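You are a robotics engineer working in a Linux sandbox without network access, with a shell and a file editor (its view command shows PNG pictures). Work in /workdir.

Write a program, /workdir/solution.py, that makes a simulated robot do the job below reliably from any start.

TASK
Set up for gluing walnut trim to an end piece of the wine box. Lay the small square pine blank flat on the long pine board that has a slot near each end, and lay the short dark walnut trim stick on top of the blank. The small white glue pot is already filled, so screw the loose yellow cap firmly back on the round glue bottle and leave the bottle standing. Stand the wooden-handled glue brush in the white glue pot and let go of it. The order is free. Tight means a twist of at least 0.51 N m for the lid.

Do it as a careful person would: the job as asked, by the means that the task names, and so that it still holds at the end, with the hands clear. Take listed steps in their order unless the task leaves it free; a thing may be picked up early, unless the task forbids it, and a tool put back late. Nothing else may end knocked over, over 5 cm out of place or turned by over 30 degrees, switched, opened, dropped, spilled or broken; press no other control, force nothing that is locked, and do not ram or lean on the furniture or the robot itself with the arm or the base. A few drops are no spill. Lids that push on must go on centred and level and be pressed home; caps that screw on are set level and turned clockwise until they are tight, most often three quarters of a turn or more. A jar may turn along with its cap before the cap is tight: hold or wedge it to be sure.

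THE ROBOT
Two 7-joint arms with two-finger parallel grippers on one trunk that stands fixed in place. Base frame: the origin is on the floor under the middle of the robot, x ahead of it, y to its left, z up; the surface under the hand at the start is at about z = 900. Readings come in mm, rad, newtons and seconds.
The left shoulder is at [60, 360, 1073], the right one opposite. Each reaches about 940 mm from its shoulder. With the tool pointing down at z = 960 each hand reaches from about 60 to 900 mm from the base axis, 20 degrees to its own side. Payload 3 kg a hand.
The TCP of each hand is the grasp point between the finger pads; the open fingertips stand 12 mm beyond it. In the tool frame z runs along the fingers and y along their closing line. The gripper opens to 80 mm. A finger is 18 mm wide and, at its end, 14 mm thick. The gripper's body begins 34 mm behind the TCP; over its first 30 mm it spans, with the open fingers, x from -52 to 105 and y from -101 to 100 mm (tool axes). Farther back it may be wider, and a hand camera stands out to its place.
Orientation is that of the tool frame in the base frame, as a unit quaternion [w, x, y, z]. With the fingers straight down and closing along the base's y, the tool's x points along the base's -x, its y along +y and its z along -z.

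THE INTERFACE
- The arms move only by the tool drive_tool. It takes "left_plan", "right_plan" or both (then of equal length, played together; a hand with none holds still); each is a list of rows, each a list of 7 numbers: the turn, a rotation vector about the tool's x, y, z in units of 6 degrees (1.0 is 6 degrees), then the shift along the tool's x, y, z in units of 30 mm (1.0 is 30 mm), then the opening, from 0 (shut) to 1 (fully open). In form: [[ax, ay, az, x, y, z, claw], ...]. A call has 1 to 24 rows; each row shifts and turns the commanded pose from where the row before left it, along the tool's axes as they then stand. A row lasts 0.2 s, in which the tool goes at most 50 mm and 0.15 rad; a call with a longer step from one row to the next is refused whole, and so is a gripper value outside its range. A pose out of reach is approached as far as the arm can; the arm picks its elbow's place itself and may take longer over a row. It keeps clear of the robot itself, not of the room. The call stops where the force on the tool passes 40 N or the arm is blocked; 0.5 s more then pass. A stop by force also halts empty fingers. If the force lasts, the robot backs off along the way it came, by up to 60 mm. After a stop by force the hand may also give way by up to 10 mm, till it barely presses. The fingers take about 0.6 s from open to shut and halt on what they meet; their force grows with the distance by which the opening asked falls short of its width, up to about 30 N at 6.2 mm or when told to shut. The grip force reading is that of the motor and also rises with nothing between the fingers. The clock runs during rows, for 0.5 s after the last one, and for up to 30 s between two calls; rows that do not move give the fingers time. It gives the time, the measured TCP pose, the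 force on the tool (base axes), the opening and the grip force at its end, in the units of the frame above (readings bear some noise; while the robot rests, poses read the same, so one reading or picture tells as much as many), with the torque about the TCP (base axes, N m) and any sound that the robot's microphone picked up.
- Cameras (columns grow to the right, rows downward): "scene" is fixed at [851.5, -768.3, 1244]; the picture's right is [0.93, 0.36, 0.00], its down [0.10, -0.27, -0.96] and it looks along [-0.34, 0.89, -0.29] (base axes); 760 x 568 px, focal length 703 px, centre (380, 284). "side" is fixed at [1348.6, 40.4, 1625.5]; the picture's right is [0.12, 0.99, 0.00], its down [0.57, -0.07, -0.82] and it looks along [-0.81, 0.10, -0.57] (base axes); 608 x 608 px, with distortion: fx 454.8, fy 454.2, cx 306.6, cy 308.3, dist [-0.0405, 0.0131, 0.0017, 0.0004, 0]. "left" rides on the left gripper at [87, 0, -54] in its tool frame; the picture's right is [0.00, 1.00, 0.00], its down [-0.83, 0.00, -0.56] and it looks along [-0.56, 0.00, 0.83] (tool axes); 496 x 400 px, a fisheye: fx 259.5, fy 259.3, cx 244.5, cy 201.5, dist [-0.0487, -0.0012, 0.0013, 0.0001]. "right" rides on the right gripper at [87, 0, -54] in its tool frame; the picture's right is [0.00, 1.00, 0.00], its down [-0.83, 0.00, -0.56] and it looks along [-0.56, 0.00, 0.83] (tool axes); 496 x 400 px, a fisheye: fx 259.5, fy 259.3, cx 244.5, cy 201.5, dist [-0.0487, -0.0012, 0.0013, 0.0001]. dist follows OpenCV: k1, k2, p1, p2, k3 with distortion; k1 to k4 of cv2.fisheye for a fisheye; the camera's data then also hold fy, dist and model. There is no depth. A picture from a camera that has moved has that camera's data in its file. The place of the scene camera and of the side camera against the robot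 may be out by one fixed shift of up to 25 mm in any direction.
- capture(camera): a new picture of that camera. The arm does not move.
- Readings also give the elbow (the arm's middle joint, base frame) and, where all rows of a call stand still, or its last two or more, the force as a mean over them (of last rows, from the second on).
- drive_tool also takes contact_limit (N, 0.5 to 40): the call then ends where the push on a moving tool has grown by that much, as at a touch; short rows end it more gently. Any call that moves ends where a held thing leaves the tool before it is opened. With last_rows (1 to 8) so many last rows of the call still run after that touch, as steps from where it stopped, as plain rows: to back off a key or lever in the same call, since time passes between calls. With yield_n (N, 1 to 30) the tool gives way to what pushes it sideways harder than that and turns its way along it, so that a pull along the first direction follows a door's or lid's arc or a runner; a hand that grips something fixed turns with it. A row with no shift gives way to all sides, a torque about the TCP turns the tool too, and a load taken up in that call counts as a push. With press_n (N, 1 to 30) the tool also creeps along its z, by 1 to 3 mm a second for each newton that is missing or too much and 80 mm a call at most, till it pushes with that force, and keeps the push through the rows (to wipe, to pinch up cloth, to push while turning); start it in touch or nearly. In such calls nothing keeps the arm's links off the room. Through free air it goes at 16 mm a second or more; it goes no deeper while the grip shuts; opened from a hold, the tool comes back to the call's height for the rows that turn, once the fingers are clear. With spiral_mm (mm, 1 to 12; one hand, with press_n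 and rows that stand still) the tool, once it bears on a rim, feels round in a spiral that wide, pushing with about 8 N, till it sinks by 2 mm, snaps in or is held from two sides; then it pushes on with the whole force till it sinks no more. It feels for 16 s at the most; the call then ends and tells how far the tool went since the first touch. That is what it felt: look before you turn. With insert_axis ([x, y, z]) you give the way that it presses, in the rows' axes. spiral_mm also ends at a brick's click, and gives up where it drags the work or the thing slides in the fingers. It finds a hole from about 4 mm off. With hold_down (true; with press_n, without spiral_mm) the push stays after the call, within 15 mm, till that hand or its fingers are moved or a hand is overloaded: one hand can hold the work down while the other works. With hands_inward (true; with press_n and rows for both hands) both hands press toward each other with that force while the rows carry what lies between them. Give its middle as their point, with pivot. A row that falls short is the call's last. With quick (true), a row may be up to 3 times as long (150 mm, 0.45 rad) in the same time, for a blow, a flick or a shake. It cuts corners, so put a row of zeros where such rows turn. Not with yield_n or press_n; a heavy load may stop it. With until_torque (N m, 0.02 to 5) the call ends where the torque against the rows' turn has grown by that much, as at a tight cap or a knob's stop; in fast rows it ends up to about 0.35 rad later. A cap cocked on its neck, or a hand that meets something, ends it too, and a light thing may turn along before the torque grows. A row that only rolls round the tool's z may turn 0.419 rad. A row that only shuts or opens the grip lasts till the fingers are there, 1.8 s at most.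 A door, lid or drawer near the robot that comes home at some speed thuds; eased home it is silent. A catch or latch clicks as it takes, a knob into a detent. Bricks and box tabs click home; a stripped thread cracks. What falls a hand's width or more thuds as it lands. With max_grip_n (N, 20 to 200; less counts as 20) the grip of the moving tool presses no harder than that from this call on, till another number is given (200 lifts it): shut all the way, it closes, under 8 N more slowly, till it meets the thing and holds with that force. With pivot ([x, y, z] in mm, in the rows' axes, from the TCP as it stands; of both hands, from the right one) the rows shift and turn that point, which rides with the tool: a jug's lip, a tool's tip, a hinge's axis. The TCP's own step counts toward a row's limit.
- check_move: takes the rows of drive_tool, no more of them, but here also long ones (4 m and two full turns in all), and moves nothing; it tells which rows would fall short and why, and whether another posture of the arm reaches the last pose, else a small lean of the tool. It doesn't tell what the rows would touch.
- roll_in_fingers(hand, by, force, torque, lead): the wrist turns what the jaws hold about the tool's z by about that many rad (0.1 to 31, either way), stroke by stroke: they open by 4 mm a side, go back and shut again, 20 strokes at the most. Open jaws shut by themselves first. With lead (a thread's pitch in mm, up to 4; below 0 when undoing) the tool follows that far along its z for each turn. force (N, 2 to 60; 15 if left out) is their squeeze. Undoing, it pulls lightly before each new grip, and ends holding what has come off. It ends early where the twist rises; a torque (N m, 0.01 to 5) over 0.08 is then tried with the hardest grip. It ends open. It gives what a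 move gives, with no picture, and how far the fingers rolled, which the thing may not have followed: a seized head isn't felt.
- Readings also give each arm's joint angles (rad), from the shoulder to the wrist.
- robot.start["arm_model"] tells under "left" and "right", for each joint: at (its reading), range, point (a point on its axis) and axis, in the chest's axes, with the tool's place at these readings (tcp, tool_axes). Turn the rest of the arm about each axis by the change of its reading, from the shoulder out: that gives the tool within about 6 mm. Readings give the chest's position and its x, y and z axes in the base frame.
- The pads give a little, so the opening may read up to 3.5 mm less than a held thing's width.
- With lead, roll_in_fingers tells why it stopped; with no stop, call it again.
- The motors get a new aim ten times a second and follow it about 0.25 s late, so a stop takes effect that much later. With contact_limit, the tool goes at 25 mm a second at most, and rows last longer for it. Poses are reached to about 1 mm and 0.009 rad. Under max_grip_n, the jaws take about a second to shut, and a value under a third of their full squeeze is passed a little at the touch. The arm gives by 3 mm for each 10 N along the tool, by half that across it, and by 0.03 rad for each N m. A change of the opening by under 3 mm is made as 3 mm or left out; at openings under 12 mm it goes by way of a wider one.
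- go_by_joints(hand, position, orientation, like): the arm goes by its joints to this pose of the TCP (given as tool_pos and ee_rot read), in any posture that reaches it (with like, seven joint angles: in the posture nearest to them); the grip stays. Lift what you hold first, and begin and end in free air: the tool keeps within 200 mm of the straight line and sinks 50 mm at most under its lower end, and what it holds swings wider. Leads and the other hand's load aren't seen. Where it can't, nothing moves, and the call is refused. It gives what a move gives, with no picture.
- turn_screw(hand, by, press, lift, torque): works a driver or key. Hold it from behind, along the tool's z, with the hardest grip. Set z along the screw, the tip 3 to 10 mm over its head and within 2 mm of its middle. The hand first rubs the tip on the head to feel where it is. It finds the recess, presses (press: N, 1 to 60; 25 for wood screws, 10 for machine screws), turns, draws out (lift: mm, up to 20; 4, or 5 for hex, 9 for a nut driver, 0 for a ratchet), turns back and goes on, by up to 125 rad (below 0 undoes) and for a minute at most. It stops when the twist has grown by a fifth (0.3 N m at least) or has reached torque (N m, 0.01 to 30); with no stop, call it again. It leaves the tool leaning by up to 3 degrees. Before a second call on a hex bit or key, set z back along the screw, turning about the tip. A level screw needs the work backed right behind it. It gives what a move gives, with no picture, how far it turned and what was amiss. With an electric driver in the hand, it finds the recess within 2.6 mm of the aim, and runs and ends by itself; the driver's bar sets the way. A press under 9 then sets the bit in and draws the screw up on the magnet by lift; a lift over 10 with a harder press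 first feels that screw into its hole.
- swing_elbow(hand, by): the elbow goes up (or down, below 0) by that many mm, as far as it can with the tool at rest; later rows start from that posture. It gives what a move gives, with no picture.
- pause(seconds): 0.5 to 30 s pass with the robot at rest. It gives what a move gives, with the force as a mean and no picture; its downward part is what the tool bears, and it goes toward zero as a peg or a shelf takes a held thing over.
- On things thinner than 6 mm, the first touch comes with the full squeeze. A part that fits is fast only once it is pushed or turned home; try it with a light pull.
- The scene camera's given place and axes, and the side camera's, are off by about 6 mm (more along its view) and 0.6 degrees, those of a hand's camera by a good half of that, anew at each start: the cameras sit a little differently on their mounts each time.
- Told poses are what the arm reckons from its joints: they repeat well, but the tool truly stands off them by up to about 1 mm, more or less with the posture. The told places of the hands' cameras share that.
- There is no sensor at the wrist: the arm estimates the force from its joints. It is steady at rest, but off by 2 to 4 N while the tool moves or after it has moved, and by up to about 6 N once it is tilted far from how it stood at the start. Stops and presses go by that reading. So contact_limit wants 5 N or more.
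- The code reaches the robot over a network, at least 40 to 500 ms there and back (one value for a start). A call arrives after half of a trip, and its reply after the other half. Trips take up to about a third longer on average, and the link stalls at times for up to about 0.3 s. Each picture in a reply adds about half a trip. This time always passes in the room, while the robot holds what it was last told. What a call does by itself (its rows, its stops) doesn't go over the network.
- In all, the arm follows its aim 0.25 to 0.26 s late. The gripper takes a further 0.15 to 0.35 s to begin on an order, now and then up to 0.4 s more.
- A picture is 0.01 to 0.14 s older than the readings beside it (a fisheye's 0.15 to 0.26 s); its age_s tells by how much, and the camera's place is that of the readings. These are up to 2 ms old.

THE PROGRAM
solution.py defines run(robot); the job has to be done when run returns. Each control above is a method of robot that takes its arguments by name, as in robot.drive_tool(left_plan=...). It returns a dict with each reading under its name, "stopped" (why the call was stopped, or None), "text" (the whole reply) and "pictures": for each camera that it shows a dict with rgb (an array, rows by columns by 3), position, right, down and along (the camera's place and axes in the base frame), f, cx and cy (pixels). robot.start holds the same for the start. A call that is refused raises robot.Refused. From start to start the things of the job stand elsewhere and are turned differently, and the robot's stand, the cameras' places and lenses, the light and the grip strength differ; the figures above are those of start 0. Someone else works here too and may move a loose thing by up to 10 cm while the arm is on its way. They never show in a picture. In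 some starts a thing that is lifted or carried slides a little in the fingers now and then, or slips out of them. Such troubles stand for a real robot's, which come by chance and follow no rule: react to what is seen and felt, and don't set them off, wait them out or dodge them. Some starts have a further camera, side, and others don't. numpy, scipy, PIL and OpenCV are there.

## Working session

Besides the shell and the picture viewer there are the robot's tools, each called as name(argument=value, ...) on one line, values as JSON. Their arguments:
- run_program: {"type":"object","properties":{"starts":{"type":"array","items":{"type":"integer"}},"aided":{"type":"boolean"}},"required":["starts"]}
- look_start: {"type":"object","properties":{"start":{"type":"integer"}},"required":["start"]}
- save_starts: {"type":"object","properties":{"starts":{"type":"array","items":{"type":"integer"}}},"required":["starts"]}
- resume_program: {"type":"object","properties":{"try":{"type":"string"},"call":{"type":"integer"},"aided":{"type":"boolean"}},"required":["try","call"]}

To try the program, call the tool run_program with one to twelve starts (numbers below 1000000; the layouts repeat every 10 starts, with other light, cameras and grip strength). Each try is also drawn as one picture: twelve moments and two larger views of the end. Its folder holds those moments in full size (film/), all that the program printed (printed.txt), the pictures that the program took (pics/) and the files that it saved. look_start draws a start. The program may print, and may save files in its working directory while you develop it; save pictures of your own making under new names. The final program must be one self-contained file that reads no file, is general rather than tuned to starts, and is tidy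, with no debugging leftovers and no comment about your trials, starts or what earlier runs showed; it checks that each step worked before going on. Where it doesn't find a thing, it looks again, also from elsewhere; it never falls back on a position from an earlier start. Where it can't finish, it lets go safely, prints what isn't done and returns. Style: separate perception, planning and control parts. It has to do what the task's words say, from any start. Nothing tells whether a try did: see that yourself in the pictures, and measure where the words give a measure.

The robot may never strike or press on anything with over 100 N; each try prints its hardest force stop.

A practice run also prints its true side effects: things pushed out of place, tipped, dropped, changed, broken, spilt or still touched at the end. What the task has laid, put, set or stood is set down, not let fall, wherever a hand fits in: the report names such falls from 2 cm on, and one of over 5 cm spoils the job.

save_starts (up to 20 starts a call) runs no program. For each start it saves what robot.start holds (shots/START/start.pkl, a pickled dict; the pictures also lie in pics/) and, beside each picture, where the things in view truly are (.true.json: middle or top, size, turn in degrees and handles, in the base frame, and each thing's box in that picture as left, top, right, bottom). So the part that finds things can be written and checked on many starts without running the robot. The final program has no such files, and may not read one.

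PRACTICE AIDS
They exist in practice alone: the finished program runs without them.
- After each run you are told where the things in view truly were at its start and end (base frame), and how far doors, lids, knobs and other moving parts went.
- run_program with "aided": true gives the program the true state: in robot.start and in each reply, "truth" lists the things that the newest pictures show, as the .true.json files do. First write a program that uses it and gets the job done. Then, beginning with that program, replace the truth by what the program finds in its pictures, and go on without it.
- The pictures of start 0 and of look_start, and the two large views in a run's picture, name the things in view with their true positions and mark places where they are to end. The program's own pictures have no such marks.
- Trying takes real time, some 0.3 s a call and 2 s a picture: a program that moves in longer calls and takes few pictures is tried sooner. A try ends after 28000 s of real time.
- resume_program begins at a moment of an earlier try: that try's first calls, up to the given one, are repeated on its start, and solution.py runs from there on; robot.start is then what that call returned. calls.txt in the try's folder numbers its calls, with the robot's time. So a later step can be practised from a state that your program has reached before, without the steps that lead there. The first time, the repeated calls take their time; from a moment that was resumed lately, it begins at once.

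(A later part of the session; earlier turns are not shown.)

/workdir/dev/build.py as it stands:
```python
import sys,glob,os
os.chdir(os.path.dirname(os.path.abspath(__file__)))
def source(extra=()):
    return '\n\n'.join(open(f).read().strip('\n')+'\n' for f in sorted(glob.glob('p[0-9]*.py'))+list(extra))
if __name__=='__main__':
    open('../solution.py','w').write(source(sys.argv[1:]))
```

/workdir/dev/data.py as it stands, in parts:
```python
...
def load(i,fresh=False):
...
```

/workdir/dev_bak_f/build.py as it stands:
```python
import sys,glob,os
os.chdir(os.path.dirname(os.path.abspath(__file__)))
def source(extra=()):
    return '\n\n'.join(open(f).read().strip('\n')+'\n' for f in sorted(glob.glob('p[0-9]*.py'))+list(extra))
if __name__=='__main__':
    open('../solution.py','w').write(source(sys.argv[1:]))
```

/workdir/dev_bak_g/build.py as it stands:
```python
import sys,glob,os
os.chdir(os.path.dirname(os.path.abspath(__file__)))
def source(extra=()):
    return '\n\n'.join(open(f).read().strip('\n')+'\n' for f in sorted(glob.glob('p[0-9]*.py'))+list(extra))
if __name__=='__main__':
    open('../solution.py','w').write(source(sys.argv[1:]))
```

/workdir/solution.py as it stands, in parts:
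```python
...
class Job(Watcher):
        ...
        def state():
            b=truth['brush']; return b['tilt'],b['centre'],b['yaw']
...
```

run_program(starts=[112,122,132,142,121,113,114,115,116,117,118,119], aided=true)

```text
start 112: the program ran to its end; ended at 1129 s after 629 calls; force stops 0; side effects: none; picture: runs/047_start112/film.png
truly, at the start (base frame, mm): square pine blank middle [314.0, 429.0, 909.0], turned 45.0 degrees; pine board face top [501.0, 622.0, 918.0], turned 155.0 degrees; short walnut trim middle [437.0, 334.0, 905.0], turned -59.0 degrees; round glue bottle middle [124.0, 584.0, 984.0], turned -134.0 degrees; glue brush middle [86.0, 817.0, 905.0], turned 113.0 degrees; glue pot top [362.0, 895.0, 904.0], turned 124.0 degrees; black stand middle [3507.0, 906.0, 457.0], turned -45.0 degrees; slotted pine board middle [501.0, 622.0, 909.0], turned 155.0 degrees; lid middle [227.0, 692.0, 910.0], turned -45.0 degrees
truly, at the end (base frame, mm): square pine blank middle [503.0, 623.0, 927.0], turned 67.0 degrees; pine board face top [501.0, 622.0, 918.0], turned 155.0 degrees; short walnut trim middle [504.0, 623.0, 941.0], turned -114.0 degrees; round glue bottle middle [121.0, 582.0, 984.0], turned -138.0 degrees; glue brush middle [362.0, 893.0, 985.0], turned 152.0 degrees; glue pot top [362.0, 896.0, 904.0], turned 124.0 degrees; black stand middle [3507.0, 906.0, 457.0], turned -45.0 degrees; sander switch middle [401.0, 1048.0, 988.0], turned to -22.0 degrees (shut -22.0, open 22.0); tape measure middle [502.0, 884.0, 933.0], turned 25.0 degrees; sanding disc middle [292.0, 1056.0, 1025.0], turned to 0.0 degrees (shut 0.0, open 360.0); glue pot middle [362.0, 896.0, 920.0], turned 124.0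 degrees; wine bottle middle [615.0, 1011.0, 1050.0], turned -35.0 degrees; sanding block middle [224.0, 921.0, 915.0], turned 45.0 degrees; slotted pine board middle [501.0, 622.0, 909.0], turned 155.0 degrees; sliding box lid middle [713.0, 695.0, 1000.0], slid to 0.0 (shut 0.0, open 330.0); pine wine box middle [703.0, 704.0, 956.0], turned -45.0 degrees
truly, parts that move: sliding box lid slides from 0 (shut) to 330 (open) mm: 0 at the start, 0 to 0 on the way, 0 at the end; sanding disc turns from 0 (shut) to 360 (open) degrees: 0 at the start, 0 to 0 on the way, 0 at the end; sander switch turns from -22 (shut) to 22 (open) degrees: -22 at the start, -22 to -22 on the way, -22 at the end

start 122: the program ran to its end; ended at 1324 s after 674 calls; force stops 0; side effects: none; picture: runs/047_start122/film.png
truly, at the start (base frame, mm): square pine blank middle [314.0, 429.0, 909.0], turned 45.0 degrees; pine board face top [501.0, 622.0, 918.0], turned 155.0 degrees; short walnut trim middle [437.0, 334.0, 905.0], turned -59.0 degrees; round glue bottle middle [124.0, 584.0, 984.0], turned -134.0 degrees; glue brush middle [86.0, 817.0, 905.0], turned 113.0 degrees; glue pot top [362.0, 895.0, 904.0], turned 124.0 degrees; slotted pine board middle [501.0, 622.0, 909.0], turned 155.0 degrees
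truly, at the end (base frame, mm): square pine blank middle [502.0, 622.0, 927.0], turned 65.0 degrees; pine board face top [501.0, 622.0, 918.0], turned 155.0 degrees; short walnut trim middle [501.0, 620.0, 941.0], turned -115.0 degrees; round glue bottle middle [126.0, 584.0, 984.0], turned -134.0 degrees; glue brush middle [362.0, 894.0, 984.0], turned 52.0 degrees; glue pot top [362.0, 895.0, 904.0], turned 124.0 degrees; sander switch middle [401.0, 1048.0, 988.0], turned to -22.0 degrees (shut -22.0, open 22.0); tape measure middle [502.0, 884.0, 933.0], turned 25.0 degrees; sanding disc middle [292.0, 1056.0, 1025.0], turned to 0.0 degrees (shut 0.0, open 360.0); glue pot middle [362.0, 895.0, 920.0], turned 124.0 degrees; wine bottle middle [615.0, 1011.0, 1050.0], turned -35.0 degrees; sanding block middle [224.0, 921.0, 915.0], turned 45.0 degrees; slotted pine board middle [501.0, 622.0, 909.0], turned 155.0 degrees; sliding box lid middle [713.0, 694.0, 1000.0], slid to 0.0 (shut 0.0, open 330.0); pine wine box middle [704.0, 704.0, 956.0], turned -45.0 degrees; lid middle [126.0, 584.0, 1062.0], turned 61.0 degrees
truly, parts that move: sliding box lid slides from 0 (shut) to 330 (open) mm: 0 at the start, 0 to 0 on the way, 0 at the end; sanding disc turns from 0 (shut) to 360 (open) degrees: 0 at the start, 0 to 0 on the way, 0 at the end; sander switch turns from -22 (shut) to 22 (open) degrees: -22 at the start, -22 to -22 on the way, -22 at the end
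While laying the blank on the board: the blank is not where it was.

start 132: the program ran to its end; ended at 1180 s after 691 calls; force stops 0; side effects: none; picture: runs/047_start132/film.png
truly, at the start (base frame, mm): square pine blank middle [314.0, 429.0, 909.0], turned 45.0 degrees; pine board face top [501.0, 622.0, 918.0], turned 155.0 degrees; short walnut trim middle [437.0, 334.0, 905.0], turned -59.0 degrees; round glue bottle middle [124.0, 584.0, 984.0], turned -134.0 degrees; glue brush middle [86.0, 817.0, 905.0], turned 113.0 degrees; glue pot top [362.0, 895.0, 904.0], turned 124.0 degrees; slotted pine board middle [501.0, 622.0, 909.0], turned 155.0 degrees; lid middle [227.0, 692.0, 910.0], turned -45.0 degrees
truly, at the end (base frame, mm): square pine blank middle [504.0, 626.0, 927.0], turned 65.0 degrees; pine board face top [501.0, 622.0, 918.0], turned 155.0 degrees; short walnut trim middle [504.0, 627.0, 941.0], turned -115.0 degrees; round glue bottle middle [125.0, 584.0, 984.0], turned -135.0 degrees; glue brush middle [363.0, 895.0, 985.0], turned 145.0 degrees; glue pot top [362.0, 895.0, 904.0], turned 124.0 degrees; sander switch middle [401.0, 1048.0, 988.0], turned to -22.0 degrees (shut -22.0, open 22.0); tape measure middle [502.0, 884.0, 933.0], turned 25.0 degrees; sanding disc middle [292.0, 1056.0, 1025.0], turned to 0.0 degrees (shut 0.0, open 360.0); glue pot middle [362.0, 895.0, 920.0], turned 124.0 degrees; wine bottle middle [615.0, 1011.0, 1050.0], turned -35.0 degrees; sanding block middle [224.0, 921.0, 915.0], turned 45.0 degrees; slotted pine board middle [501.0, 622.0, 909.0], turned 155.0 degrees; sliding box lid middle [713.0, 695.0, 1000.0], slid to 0.0 (shut 0.0, open 330.0); pine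 wine box middle [703.0, 704.0, 956.0], turned -45.0 degrees; hand brush middle [622.0, 1188.0, 939.0], turned 45.0 degrees
truly, parts that move: sliding box lid slides from 0 (shut) to 330 (open) mm: 0 at the start, 0 to 0 on the way, 0 at the end; sanding disc turns from 0 (shut) to 360 (open) degrees: 0 at the start, 0 to 0 on the way, 0 at the end; sander switch turns from -22 (shut) to 22 (open) degrees: -22 at the start, -22 to -22 on the way, -22 at the end

start 142: the program ran to its end; ended at 1111 s after 631 calls; force stops 0; side effects: none; picture: runs/047_start142/film.png
truly, at the start (base frame, mm): square pine blank middle [314.0, 429.0, 909.0], turned 45.0 degrees; pine board face top [501.0, 622.0, 918.0], turned 155.0 degrees; short walnut trim middle [437.0, 334.0, 905.0], turned -59.0 degrees; round glue bottle middle [124.0, 584.0, 984.0], turned -134.0 degrees; glue brush middle [86.0, 817.0, 905.0], turned 113.0 degrees; glue pot top [362.0, 895.0, 904.0], turned 124.0 degrees; slotted pine board middle [501.0, 622.0, 909.0], turned 155.0 degrees; beech joining wafer middle [681.0, 418.0, 906.0], turned -42.0 degrees; lid middle [227.0, 692.0, 910.0], turned -45.0 degrees; beech joining wafer middle [701.0, 438.0, 906.0], turned -47.0 degrees
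truly, at the end (base frame, mm): square pine blank middle [502.0, 624.0, 927.0], turned 65.0 degrees; pine board face top [501.0, 622.0, 918.0], turned 155.0 degrees; short walnut trim middle [500.0, 622.0, 941.0], turned -115.0 degrees; round glue bottle middle [125.0, 584.0, 984.0], turned -134.0 degrees; glue brush middle [362.0, 895.0, 984.0], turned 131.0 degrees; glue pot top [362.0, 895.0, 904.0], turned 124.0 degrees; sander switch middle [401.0, 1048.0, 988.0], turned to -22.0 degrees (shut -22.0, open 22.0); tape measure middle [502.0, 884.0, 933.0], turned 25.0 degrees; sanding disc middle [292.0, 1056.0, 1025.0], turned to 0.0 degrees (shut 0.0, open 360.0); glue pot middle [362.0, 895.0, 920.0], turned 124.0 degrees; wine bottle middle [615.0, 1011.0, 1050.0], turned -35.0 degrees; sanding block middle [224.0, 921.0, 915.0], turned 45.0 degrees; slotted pine board middle [501.0, 622.0, 909.0], turned 155.0 degrees; sliding box lid middle [713.0, 695.0, 1000.0], slid to 0.0 (shut 0.0, open 330.0); pine wine box middle [703.0, 704.0, 956.0], turned -45.0 degrees; hand brush middle [622.0, 1188.0, 939.0], turned 45.0 degrees
truly, parts that move: sliding box lid slides from 0 (shut) to 330 (open) mm: 0 at the start, 0 to 0 on the way, 0 at the end; sanding disc turns from 0 (shut) to 360 (open) degrees: 0 at the start, 0 to 0 on the way, 0 at the end; sander switch turns from -22 (shut) to 22 (open) degrees: -22 at the start, -22 to -22 on the way, -22 at the end

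start 121: the program ran to its end; ended at 933 s after 565 calls; force stops 0; side effects: none; picture: runs/047_start121/film.png
truly, at the start (base frame, mm): square pine blank middle [281.0, -214.0, 909.0], turned -7.0 degrees; pine board face top [480.0, -312.0, 918.0], turned -90.0 degrees; short walnut trim middle [403.0, -412.0, 905.0], turned 87.0 degrees; round glue bottle middle [449.0, 71.0, 984.0], turned -163.0 degrees; glue brush middle [346.0, 291.0, 905.0], turned 89.0 degrees; glue pot top [778.0, 21.0, 904.0], turned -145.0 degrees; black stand middle [2870.0, -2191.0, 457.0], turned -90.0 degrees; sanding disc middle [703.0, 190.0, 1025.0], turned to 0.0 degrees (shut 0.0, open 360.0); sliding box lid middle [745.0, -363.0, 1000.0], slid to 0.0 (shut 0.0, open 330.0); sanding block middle [560.0, 143.0, 915.0], turned 0.0 degrees; slotted pine board middle [480.0, -312.0, 909.0], turned -90.0 degrees; lid middle [400.0, -22.0, 910.0], turned -90.0 degrees; pine wine box middle [745.0, -350.0, 956.0], turned -90.0 degrees; beech joining wafer middle [527.0, -536.0, 906.0], turned -87.0 degrees; beech joining wafer middle [555.0, -536.0, 906.0], turned -92.0 degrees; sander switch middle [775.0, 107.0, 988.0], turned to -22.0 degrees (shut -22.0, open 22.0)
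truly, at the end (base frame, mm): square pine blank middle [482.0, -314.0, 927.0], turned 0.0 degrees; pine board face top [480.0, -312.0, 918.0], turned -90.0 degrees; short walnut trim middle [480.0, -315.0, 941.0], turned 90.0 degrees; round glue bottle middle [448.0, 71.0, 984.0], turned -164.0 degrees; glue brush middle [777.0, 21.0, 985.0], turned -159.0 degrees; glue pot top [778.0, 21.0, 904.0], turned -145.0 degrees; black stand middle [2870.0, -2191.0, 457.0], turned -90.0 degrees; tape measure middle [730.0, -80.0, 933.0], turned -20.0 degrees; wine bottle middle [900.0, -70.0, 1050.0], turned -80.0 degrees; sander switch middle [775.0, 107.0, 988.0], turned to -22.0 degrees (shut -22.0, open 22.0); glue pot middle [778.0, 21.0, 920.0], turned -145.0 degrees; sliding box lid middle [745.0, -363.0, 1000.0], slid to 0.0 (shut 0.0, open 330.0); pine wine box middle [745.0, -350.0, 956.0], turned -90.0 degrees; sanding disc middle [703.0, 190.0, 1025.0], turned to 0.0 degrees (shut 0.0, open 360.0); lid middle [448.0, 71.0, 1062.0], turned 16.0 degrees; sanding block middle [560.0, 143.0, 915.0], turned 0.0 degrees
truly, parts that move: sanding disc turns from 0 (shut) to 360 (open) degrees: 0 at the start, 0 to 0 on the way, 0 at the end; sliding box lid slides from 0 (shut) to 330 (open) mm: 0 at the start, 0 to 0 on the way, 0 at the end; sander switch turns from -22 (shut) to 22 (open) degrees: -22 at the start, -22 to -22 on the way, -22 at the end

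start 113: the program ran to its end; ended at 1047 s after 585 calls; force stops 0; side effects: none; picture: runs/047_start113/film.png
truly, at the start (base frame, mm): square pine blank middle [600.0, -40.0, 909.0], turned 2.0 degrees; pine board face top [791.0, 84.0, 918.0], turned -85.0 degrees; short walnut trim middle [604.0, -165.0, 905.0], turned 72.0 degrees; round glue bottle middle [566.0, 95.0, 984.0], turned -54.0 degrees; glue brush middle [707.0, 435.0, 905.0], turned -10.0 degrees; glue pot top [836.0, 331.0, 904.0], turned 149.0 degrees; lid middle [700.0, 300.0, 910.0], turned -90.0 degrees; glue pot middle [836.0, 331.0, 920.0], turned 149.0 degrees
truly, at the end (base frame, mm): square pine blank middle [790.0, 81.0, 927.0], turned -85.0 degrees; pine board face top [791.0, 84.0, 918.0], turned -85.0 degrees; short walnut trim middle [790.0, 80.0, 941.0], turned 5.0 degrees; round glue bottle middle [568.0, 93.0, 984.0], turned -60.0 degrees; glue brush middle [834.0, 329.0, 984.0], turned 31.0 degrees; glue pot top [836.0, 331.0, 904.0], turned 149.0 degrees; black stand middle [3170.0, -1791.0, 457.0], turned -90.0 degrees; glue pot middle [836.0, 331.0, 920.0], turned 149.0 degrees; sanding block middle [860.0, 465.0, 915.0], turned 0.0 degrees; tape measure middle [1030.0, 320.0, 933.0], turned -20.0 degrees; sanding disc middle [1003.0, 590.0, 1025.0], turned to 0.0 degrees (shut 0.0, open 360.0); sander switch middle [1075.0, 507.0, 988.0], turned to -22.0 degrees (shut -22.0, open 22.0); slotted pine board middle [791.0, 84.0, 909.0], turned -85.0 degrees; lid middle [568.0, 93.0, 1062.0], turned 9.0 degrees; wine bottle middle [1200.0, 330.0, 1050.0], turned -80.0 degrees; sliding box lid middle [1045.0, 37.0, 1000.0], slid to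 0.0 (shut 0.0, open 330.0)
truly, parts that move: sanding disc turns from 0 (shut) to 360 (open) degrees: 0 at the start, 0 to 0 on the way, 0 at the end; sliding box lid slides from 0 (shut) to 330 (open) mm: 0 at the start, 0 to 0 on the way, 0 at the end; sander switch turns from -22 (shut) to 22 (open) degrees: -22 at the start, -22 to -22 on the way, -22 at the end

start 114: the program ran to its end; ended at 992 s after 621 calls; force stops 0; side effects: none; picture: runs/047_start114/film.png
truly, at the start (base frame, mm): square pine blank middle [498.0, -54.0, 909.0], turned -59.0 degrees; pine board face top [655.0, -40.0, 918.0], turned -88.0 degrees; short walnut trim middle [474.0, -242.0, 905.0], turned -148.0 degrees; round glue bottle middle [626.0, 336.0, 984.0], turned 39.0 degrees; glue brush middle [492.0, 333.0, 905.0], turned -107.0 degrees; glue pot top [753.0, 210.0, 904.0], turned -163.0 degrees; black stand middle [3070.0, -1841.0, 457.0], turned -90.0 degrees; slotted pine board middle [655.0, -40.0, 909.0], turned -88.0 degrees; beech joining wafer middle [727.0, -288.0, 906.0], turned -87.0 degrees; beech joining wafer middle [755.0, -288.0, 906.0], turned -92.0 degrees; lid middle [600.0, 226.0, 910.0], turned -90.0 degrees; beech joining wafer middle [783.0, -288.0, 906.0], turned -86.0 degrees; shallow steel tray middle [755.0, -319.0, 907.0], turned -90.0 degrees; beech joining wafer middle [727.0, -350.0, 906.0], turned -94.0 degrees
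truly, at the end (base frame, mm): square pine blank middle [656.0, -39.0, 927.0], turned -88.0 degrees; pine board face top [655.0, -40.0, 918.0], turned -88.0 degrees; short walnut trim middle [656.0, -38.0, 941.0], turned -178.0 degrees; round glue bottle middle [625.0, 339.0, 984.0], turned 39.0 degrees; glue brush middle [753.0, 211.0, 985.0], turned -88.0 degrees; glue pot top [753.0, 210.0, 904.0], turned -163.0 degrees; black stand middle [3070.0, -1841.0, 457.0], turned -90.0 degrees; lid middle [625.0, 339.0, 1062.0], turned 13.0 degrees; glue pot middle [753.0, 210.0, 920.0], turned -163.0 degrees; tape measure middle [930.0, 270.0, 933.0], turned -20.0 degrees; sanding block middle [760.0, 391.0, 915.0], turned 0.0 degrees; sliding box lid middle [945.0, -13.0, 1000.0], slid to 0.0 (shut 0.0, open 330.0); pine wine box middle [945.0, 0.0, 956.0], turned -90.0 degrees; sander switch middle [975.0, 457.0, 988.0], turned to -22.0 degrees (shut -22.0, open 22.0); slotted pine board middle [655.0, -40.0, 909.0], turned -88.0 degrees; sanding disc middle [903.0, 540.0, 1025.0], turned to 0.0 degrees (shut 0.0, open 360.0)
truly, parts that move: sanding disc turns from 0 (shut) to 360 (open) degrees: 0 at the start, 0 to 0 on the way, 0 at the end; sliding box lid slides from 0 (shut) to 330 (open) mm: 0 at the start, 0 to 0 on the way, 0 at the end; sander switch turns from -22 (shut) to 22 (open) degrees: -22 at the start, -22 to -22 on the way, -22 at the end

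start 115: the program ran to its end; ended at 1013 s after 605 calls; force stops 0; side effects: none; picture: runs/047_start115/film.png
truly, at the start (base frame, mm): square pine blank middle [568.0, -99.0, 909.0], turned 174.0 degrees; pine board face top [740.0, -134.0, 918.0], turned 110.0 degrees; short walnut trim middle [526.0, -318.0, 905.0], turned -70.0 degrees; round glue bottle middle [533.0, 49.0, 984.0], turned 11.0 degrees; glue brush middle [593.0, 303.0, 905.0], turned 6.0 degrees; glue pot top [760.0, 164.0, 904.0], turned 13.0 degrees; lid middle [650.0, 123.0, 910.0], turned -90.0 degrees; glue pot middle [760.0, 164.0, 920.0], turned 13.0 degrees; sanding block middle [810.0, 288.0, 915.0], turned 0.0 degrees; slotted pine board middle [740.0, -134.0, 909.0], turned 110.0 degrees; beech joining wafer middle [777.0, -391.0, 906.0], turned -87.0 degrees; beech joining wafer middle [805.0, -391.0, 906.0], turned -92.0 degrees; beech joining wafer middle [833.0, -391.0, 906.0], turned -86.0 degrees; shallow steel tray middle [805.0, -422.0, 907.0], turned -90.0 degrees; beech joining wafer middle [777.0, -453.0, 906.0], turned -94.0 degrees
truly, at the end (base frame, mm): square pine blank middle [745.0, -133.0, 927.0], turned -160.0 degrees; pine board face top [740.0, -134.0, 918.0], turned 110.0 degrees; short walnut trim middle [745.0, -134.0, 941.0], turned -70.0 degrees; round glue bottle middle [533.0, 48.0, 984.0], turned 11.0 degrees; glue brush middle [759.0, 162.0, 985.0], turned -154.0 degrees; glue pot top [760.0, 164.0, 904.0], turned 13.0 degrees; black stand middle [3120.0, -1841.0, 457.0], turned -90.0 degrees; glue pot middle [760.0, 164.0, 920.0], turned 13.0 degrees; sanding block middle [810.0, 288.0, 915.0], turned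 0.0 degrees; lid middle [533.0, 48.0, 1062.0], turned 15.0 degrees; tape measure middle [980.0, 270.0, 933.0], turned -20.0 degrees; sliding box lid middle [995.0, -13.0, 1000.0], slid to 0.0 (shut 0.0, open 330.0); pine wine box middle [995.0, 0.0, 956.0], turned -90.0 degrees; slotted pine board middle [740.0, -134.0, 909.0], turned 110.0 degrees; sander switch middle [1025.0, 457.0, 988.0], turned to -22.0 degrees (shut -22.0, open 22.0); wine bottle middle [1150.0, 280.0, 1050.0], turned -80.0 degrees
truly, parts that move: sanding disc turns from 0 (shut) to 360 (open) degrees: 0 at the start, 0 to 0 on the way, 0 at the end; sander switch turns from -22 (shut) to 22 (open) degrees: -22 at the start, -22 to -22 on the way, -22 at the end; sliding box lid slides from 0 (shut) to 330 (open) mm: 0 at the start, 0 to 0 on the way, 0 at the end

start 116: the program ran to its end; ended at 1171 s after 659 calls; force stops 0; side effects: none; picture: runs/047_start116/film.png
truly, at the start (base frame, mm): square pine blank middle [525.0, 74.0, 909.0], turned 58.0 degrees; pine board face top [739.0, 35.0, 918.0], turned -90.0 degrees; short walnut trim middle [500.0, -111.0, 905.0], turned -53.0 degrees; round glue bottle middle [574.0, 303.0, 984.0], turned -99.0 degrees; glue brush middle [658.0, 548.0, 905.0], turned 87.0 degrees; glue pot top [761.0, 368.0, 904.0], turned 100.0 degrees; slotted pine board middle [739.0, 35.0, 909.0], turned -90.0 degrees; beech joining wafer middle [777.0, -212.0, 906.0], turned -87.0 degrees; beech joining wafer middle [805.0, -212.0, 906.0], turned -92.0 degrees; beech joining wafer middle [777.0, -274.0, 906.0], turned -94.0 degrees; shallow steel tray middle [805.0, -243.0, 907.0], turned -90.0 degrees; beech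 joining wafer middle [833.0, -212.0, 906.0], turned -86.0 degrees; lid middle [650.0, 302.0, 910.0], turned -90.0 degrees; beech joining wafer middle [805.0, -274.0, 906.0], turned -85.0 degrees
truly, at the end (base frame, mm): square pine blank middle [737.0, 36.0, 927.0], turned 89.0 degrees; pine board face top [739.0, 35.0, 918.0], turned -90.0 degrees; short walnut trim middle [738.0, 36.0, 941.0], turned -91.0 degrees; round glue bottle middle [574.0, 302.0, 984.0], turned -99.0 degrees; glue brush middle [761.0, 368.0, 984.0], turned 14.0 degrees; glue pot top [761.0, 368.0, 904.0], turned 100.0 degrees; black stand middle [3120.0, -1791.0, 457.0], turned -90.0 degrees; lid middle [574.0, 302.0, 1062.0], turned 10.0 degrees; glue pot middle [761.0, 368.0, 920.0], turned 100.0 degrees; sanding block middle [810.0, 467.0, 915.0], turned 0.0 degrees; tape measure middle [980.0, 320.0, 933.0], turned -20.0 degrees; sanding disc middle [953.0, 590.0, 1025.0], turned to 0.0 degrees (shut 0.0, open 360.0); sander switch middle [1025.0, 507.0, 988.0], turned to -22.0 degrees (shut -22.0, open 22.0); slotted pine board middle [739.0, 35.0, 909.0], turned -90.0 degrees; sliding box lid middle [995.0, 37.0, 1000.0], slid to 0.0 (shut 0.0, open 330.0); wine bottle middle [1150.0, 330.0, 1050.0], turned -80.0 degrees
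truly, parts that move: sliding box lid slides from 0 (shut) to 330 (open) mm: 0 at the start, 0 to 0 on the way, 0 at the end; sanding disc turns from 0 (shut) to 360 (open) degrees: 0 at the start, 0 to 0 on the way, 0 at the end; sander switch turns from -22 (shut) to 22 (open) degrees: -22 at the start, -22 to -22 on the way, -22 at the end

start 117: the program ran to its end; ended at 1609 s after 826 calls; force stops 0; side effects: none; picture: runs/047_start117/film.png
truly, at the start (base frame, mm): square pine blank middle [544.0, -4.0, 909.0], turned -15.0 degrees; pine board face top [781.0, -9.0, 918.0], turned 113.0 degrees; short walnut trim middle [522.0, -118.0, 905.0], turned -167.0 degrees; round glue bottle middle [556.0, 124.0, 984.0], turned -17.0 degrees; glue brush middle [689.0, 435.0, 905.0], turned 122.0 degrees; glue pot top [733.0, 272.0, 904.0], turned -94.0 degrees; lid middle [650.0, 246.0, 910.0], turned -90.0 degrees; glue pot middle [733.0, 272.0, 920.0], turned -94.0 degrees; sanding block middle [810.0, 411.0, 915.0], turned 0.0 degrees; beech joining wafer middle [777.0, -268.0, 906.0], turned -87.0 degrees; slotted pine board middle [781.0, -9.0, 909.0], turned 113.0 degrees
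truly, at the end (base frame, mm): square pine blank middle [784.0, -8.0, 927.0], turned 24.0 degrees; pine board face top [781.0, -9.0, 918.0], turned 113.0 degrees; short walnut trim middle [784.0, -7.0, 941.0], turned -155.0 degrees; round glue bottle middle [556.0, 123.0, 984.0], turned -17.0 degrees; glue brush middle [733.0, 271.0, 984.0], turned 41.0 degrees; glue pot top [733.0, 272.0, 904.0], turned -94.0 degrees; black stand middle [3120.0, -1791.0, 457.0], turned -90.0 degrees; lid middle [556.0, 123.0, 1062.0], turned 23.0 degrees; glue pot middle [733.0, 272.0, 920.0], turned -94.0 degrees; sanding block middle [810.0, 411.0, 915.0], turned 0.0 degrees; slotted pine board middle [781.0, -9.0, 909.0], turned 113.0 degrees; tape measure middle [980.0, 320.0, 933.0], turned -20.0 degrees; sliding box lid middle [995.0, 37.0, 1000.0], slid to 0.0 (shut 0.0, open 330.0); pine wine box middle [995.0, 50.0, 956.0], turned -90.0 degrees; sander switch middle [1025.0, 507.0, 988.0], turned to -22.0 degrees (shut -22.0, open 22.0); wine bottle middle [1150.0, 330.0, 1050.0], turned -80.0 degrees
truly, parts that move: sanding disc turns from 0 (shut) to 360 (open) degrees: 0 at the start, 0 to 0 on the way, 0 at the end; sander switch turns from -22 (shut) to 22 (open) degrees: -22 at the start, -22 to -22 on the way, -22 at the end; sliding box lid slides from 0 (shut) to 330 (open) mm: 0 at the start, 0 to 0 on the way, 0 at the end
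While laying the blank on the board: the blank is not where it was.

start 118: the program ran to its end; ended at 1248 s after 637 calls; force stops 0; side effects: none; picture: runs/047_start118/film.png
truly, at the start (base frame, mm): square pine blank middle [472.0, -192.0, 909.0], turned 100.0 degrees; pine board face top [760.0, -157.0, 918.0], turned 100.0 degrees; short walnut trim middle [601.0, -282.0, 905.0], turned 120.0 degrees; round glue bottle middle [601.0, -62.0, 984.0], turned -69.0 degrees; glue brush middle [494.0, 113.0, 905.0], turned 13.0 degrees; glue pot top [570.0, 238.0, 904.0], turned 14.0 degrees; black stand middle [3070.0, -1891.0, 457.0], turned -90.0 degrees; glue pot middle [570.0, 238.0, 920.0], turned 14.0 degrees; lid middle [634.0, 110.0, 910.0], turned -90.0 degrees; sanding block middle [794.0, 275.0, 915.0], turned 0.0 degrees
truly, at the end (base frame, mm): square pine blank middle [761.0, -158.0, 927.0], turned 100.0 degrees; pine board face top [760.0, -157.0, 918.0], turned 100.0 degrees; short walnut trim middle [762.0, -158.0, 941.0], turned -169.0 degrees; round glue bottle middle [601.0, -62.0, 984.0], turned -71.0 degrees; glue brush middle [570.0, 237.0, 985.0], turned -91.0 degrees; glue pot top [570.0, 238.0, 904.0], turned 14.0 degrees; glue pot middle [570.0, 238.0, 920.0], turned 14.0 degrees; lid middle [601.0, -62.0, 1062.0], turned 13.0 degrees; sanding block middle [794.0, 275.0, 915.0], turned 0.0 degrees; tape measure middle [930.0, 220.0, 933.0], turned -20.0 degrees
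truly, parts that move: sanding disc turns from 0 (shut) to 360 (open) degrees: 0 at the start, 0 to 0 on the way, 0 at the end; sander switch turns from -22 (shut) to 22 (open) degrees: -22 at the start, -22 to -22 on the way, -22 at the end; sliding box lid slides from 0 (shut) to 330 (open) mm: 0 at the start, 0 to 0 on the way, 0 at the end
While standing the brush in the pot: the brush is not where it was.

start 119: the program ran to its end; ended at 1092 s after 632 calls; force stops 0; side effects: none; picture: runs/047_start119/film.png
truly, at the start (base frame, mm): square pine blank middle [562.0, -133.0, 909.0], turned -131.0 degrees; pine board face top [730.0, -171.0, 918.0], turned -90.0 degrees; short walnut trim middle [614.0, -311.0, 905.0], turned -35.0 degrees; round glue bottle middle [556.0, 52.0, 984.0], turned 144.0 degrees; glue brush middle [583.0, 371.0, 905.0], turned -30.0 degrees; glue pot top [841.0, -43.0, 904.0], turned 61.0 degrees; black stand middle [3120.0, -1841.0, 457.0], turned -90.0 degrees; lid middle [650.0, 119.0, 910.0], turned -90.0 degrees; slotted pine board middle [730.0, -171.0, 909.0], turned -90.0 degrees; sanding block middle [810.0, 284.0, 915.0], turned 0.0 degrees
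truly, at the end (base frame, mm): square pine blank middle [738.0, -170.0, 927.0], turned -90.0 degrees; pine board face top [730.0, -171.0, 918.0], turned -90.0 degrees; short walnut trim middle [737.0, -171.0, 941.0], turned -1.0 degrees; round glue bottle middle [555.0, 40.0, 984.0], turned 143.0 degrees; glue brush middle [842.0, -43.0, 984.0], turned -76.0 degrees; glue pot top [841.0, -43.0, 904.0], turned 61.0 degrees; sliding box lid middle [995.0, -13.0, 1000.0], slid to 0.0 (shut 0.0, open 330.0); glue pot middle [841.0, -43.0, 920.0], turned 61.0 degrees; pine wine box middle [995.0, 0.0, 956.0], turned -90.0 degrees; slotted pine board middle [730.0, -171.0, 909.0], turned -90.0 degrees; lid middle [555.0, 40.0, 1062.0], turned 13.0 degrees; sanding block middle [810.0, 284.0, 915.0], turned 0.0 degrees; tape measure middle [980.0, 270.0, 933.0], turned -20.0 degrees; beech joining wafer middle [833.0, -395.0, 906.0], turned -86.0 degrees; beech joining wafer middle [805.0, -395.0, 906.0], turned -92.0 degrees; beech joining wafer middle [777.0, -395.0, 906.0], turned -87.0 degrees
truly, parts that move: sanding disc turns from 0 (shut) to 360 (open) degrees: 0 at the start, 0 to 0 on the way, 0 at the end; sander switch turns from -22 (shut) to 22 (open) degrees: -22 at the start, -22 to -22 on the way, -22 at the end; sliding box lid slides from 0 (shut) to 330 (open) mm: 0 at the start, 0 to 0 on the way, 0 at the end
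While standing the brush in the pot: the brush is not where it was.
```

```bash
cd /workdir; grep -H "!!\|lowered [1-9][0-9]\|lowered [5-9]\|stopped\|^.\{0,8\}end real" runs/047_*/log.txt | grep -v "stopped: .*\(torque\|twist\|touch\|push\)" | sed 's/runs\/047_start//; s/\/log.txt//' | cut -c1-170
```

```text
112: 569.2 !! INJECT slide bottle 11.6
112: 585.5    stopped: stopped in row 4 (left hand): the force on the tool changed by as much as was asked; the commanded pose now lies on the row's line, as far along as
112: 585.5   lowered 13.0 p=[ 494.3  280.9 1074. ] w=32.6 F=[0.4, 1.0, -1.6]
112: 647.9 !! INJECT slide cap 4.5
112: 820.5    stopped: stopped in row 4 (left hand): the force on the tool changed by as much as was asked; the commanded pose now lies on the row's line, as far along as
112: 820.5   lowered 14.8 p=[ 124.8  584.8 1080.8] w=38.0 F=[0.4, 0.1, 1.1]
112:1128.3 end real 1811 twist 0.73
113:1046.8 end real 1254 twist 0.9537500000000001
114: 991.7 end real 1458 twist 0.745
115: 396.3    stopped: stopped in row 8 (left hand): it sank and bears again, or is held from two sides; the commanded pose is now the measured one
115: 703.1 !! INJECT slide trim 5.6
115: 718.0   lowered 6.5 p=[ 744.9 -133.1  956. ] w=10.8 F=[-2.0, -2.6, 10.6]
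115:1013.1 end real 1427 twist 0.75
116: 818.6 !! INJECT slide trim 4.6
116:1170.0 end real 1437 twist 0.76125
117: 406.8 !! INJECT slide cap 4.3
117: 658.5 !! TROUBLE in watch the blank is not where it was pic 42 call 338
117: 940.6 !! INJECT slide trim 3.8
117:1608.0 end real 1755 twist 1.0175
118: 845.7 !! TROUBLE in watch the brush is not where it was pic 62 call 412
118:1247.4 end real 1578 twist 0.9924999999999999
119: 643.5   lowered 5.2 p=[ 701.1 -172.   993.3] w=17.4 F=[-1.8, 1.7, 8.5]
119: 777.0 !! TROUBLE in watch the brush is not where it was pic 62 call 426
119:1091.8 end real 1480 twist 0.68375
121: 933.0 end real 1574 twist 0.7812500000000001
122: 411.7 !! TROUBLE in watch the blank is not where it was pic 36 call 195
122: 759.5 !! INJECT slide bottle 14.8
122: 776.5    stopped: stopped in row 4 (left hand): the force on the tool changed by as much as was asked; the commanded pose now lies on the row's line, as far along as
122: 776.5   lowered 15.2 p=[ 496.1  275.  1076.2] w=32.6 F=[-0.3, -0.9, 1.2]
122: 865.2    stopped: stopped in row 8 (left hand): it sank and bears again, or is held from two sides; the commanded pose is now the measured one
122:1323.0 end real 1960 twist 0.7024999999999999
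132: 298.7 !! INJECT slide trim 4.2
132: 576.8 !! INJECT slide bottle 12.1
132: 591.8    stopped: stopped in row 4 (left hand): the force on the tool changed by as much as was asked; the commanded pose now lies on the row's line, as far along as
132: 591.8   lowered 13.0 p=[ 495.5  275.8 1074. ] w=32.6 F=[-1.4, 0.7, 2.4]
132: 650.2 !! INJECT slide cap 5.5
132: 671.5    stopped: stopped in row 4 (left hand): the force on the tool changed by as much as was asked; the commanded pose now lies on the row's line, as far along as
132: 677.9    stopped: stopped in row 8 (left hand): it sank and bears again, or is held from two sides; the commanded pose is now the measured one
132:1179.2 end real 1928 twist 0.9075000000000001
142: 494.6 !! INJECT slide trim 4.4
142: 794.9 !! INJECT slide bottle 11.3
142: 812.4    stopped: stopped in row 4 (left hand): the force on the tool changed by as much as was asked; the commanded pose now lies on the row's line, as far along as
142: 812.4   lowered 11.3 p=[ 124.3  586.3 1077.3] w=38.4 F=[0.5, 0.9, 0.9]
142:1110.3 end real 1897 twist 0.7675
```

```bash
cd /workdir; python3 - <<'E'
import pickle
for s in (112,132,142):
    S=pickle.load(open(f'runs/047_start{s}/state.pkl','rb')); t=S['pics'][-1][3]; print(s,t['cap']['centre'],t['cap']['tilt'],t['bottle']['centre'],t['brush']['tilt'])
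E
cd dev; python3 build.py; cd ..; python3 /tmp/unused.py; python3 -c "import solution"; diff solution.py solution_046.py; cp solution.py solution_048.py; cp -r dev dev_bak_h
```

```text
112 [121.0, 582.0, 1062.0] 0 [121.0, 582.0, 984.0] 90
132 [125.0, 584.0, 1062.0] 0 [125.0, 584.0, 984.0] 90
142 [125.0, 584.0, 1062.0] 0 [125.0, 584.0, 984.0] 90
2342 lines; longest 141 ['    def ease_open(self, hand):', '        self.rig.ease_open(hand)']
1586,1587c1586,1587
<     def lower(self, hand, pose, slide=12.0):
<         """Sets down what the hand holds; that meets its support early by as much as it may `slide` in the fingers."""
---
>     def lower(self, hand, pose):
>         """Sets down what the hand holds; if that has slid in the fingers, it meets its support early."""
1589c1589
<         self.move(hand, pose.raised(np.clip(height, 0, 22)), STEADY, 1.5)
---
>         self.move(hand, pose.raised(np.clip(height, 0, 14)), STEADY, 1.5)
1591c1591
<         if self.pose(hand).p[2] > pose.p[2] + slide:
---
>         if self.pose(hand).p[2] > pose.p[2] + 11:
1848,1850c1848
<         """The best match for a thing: where it was, or else on the grid.
< 
<         It takes several views to show that it lies tilted, or that another thing has left its place."""
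---
>         """The best match for a thing: where it was, or else on the grid; several views also show it if it lies tilted."""
1852c1850
<                   if len(views) == 1 or thing.name not in OUTLINES or not refuted(fit(views, thing), 0.25)}
---
>                   if thing.name not in OUTLINES or not refuted(fit(views, thing), 0.25)}
1987c1985
<         self.rig.lower(plan.hand, plan["set"], slide=self.things[name].top[2] - plan["grip"].p[2] + 15)
---
>         self.rig.lower(plan.hand, plan["set"])
2238c2236
<         self.rig.lower(hand, trail[0], slide=np.inf)
---
>         self.rig.lower(hand, trail[0])
```

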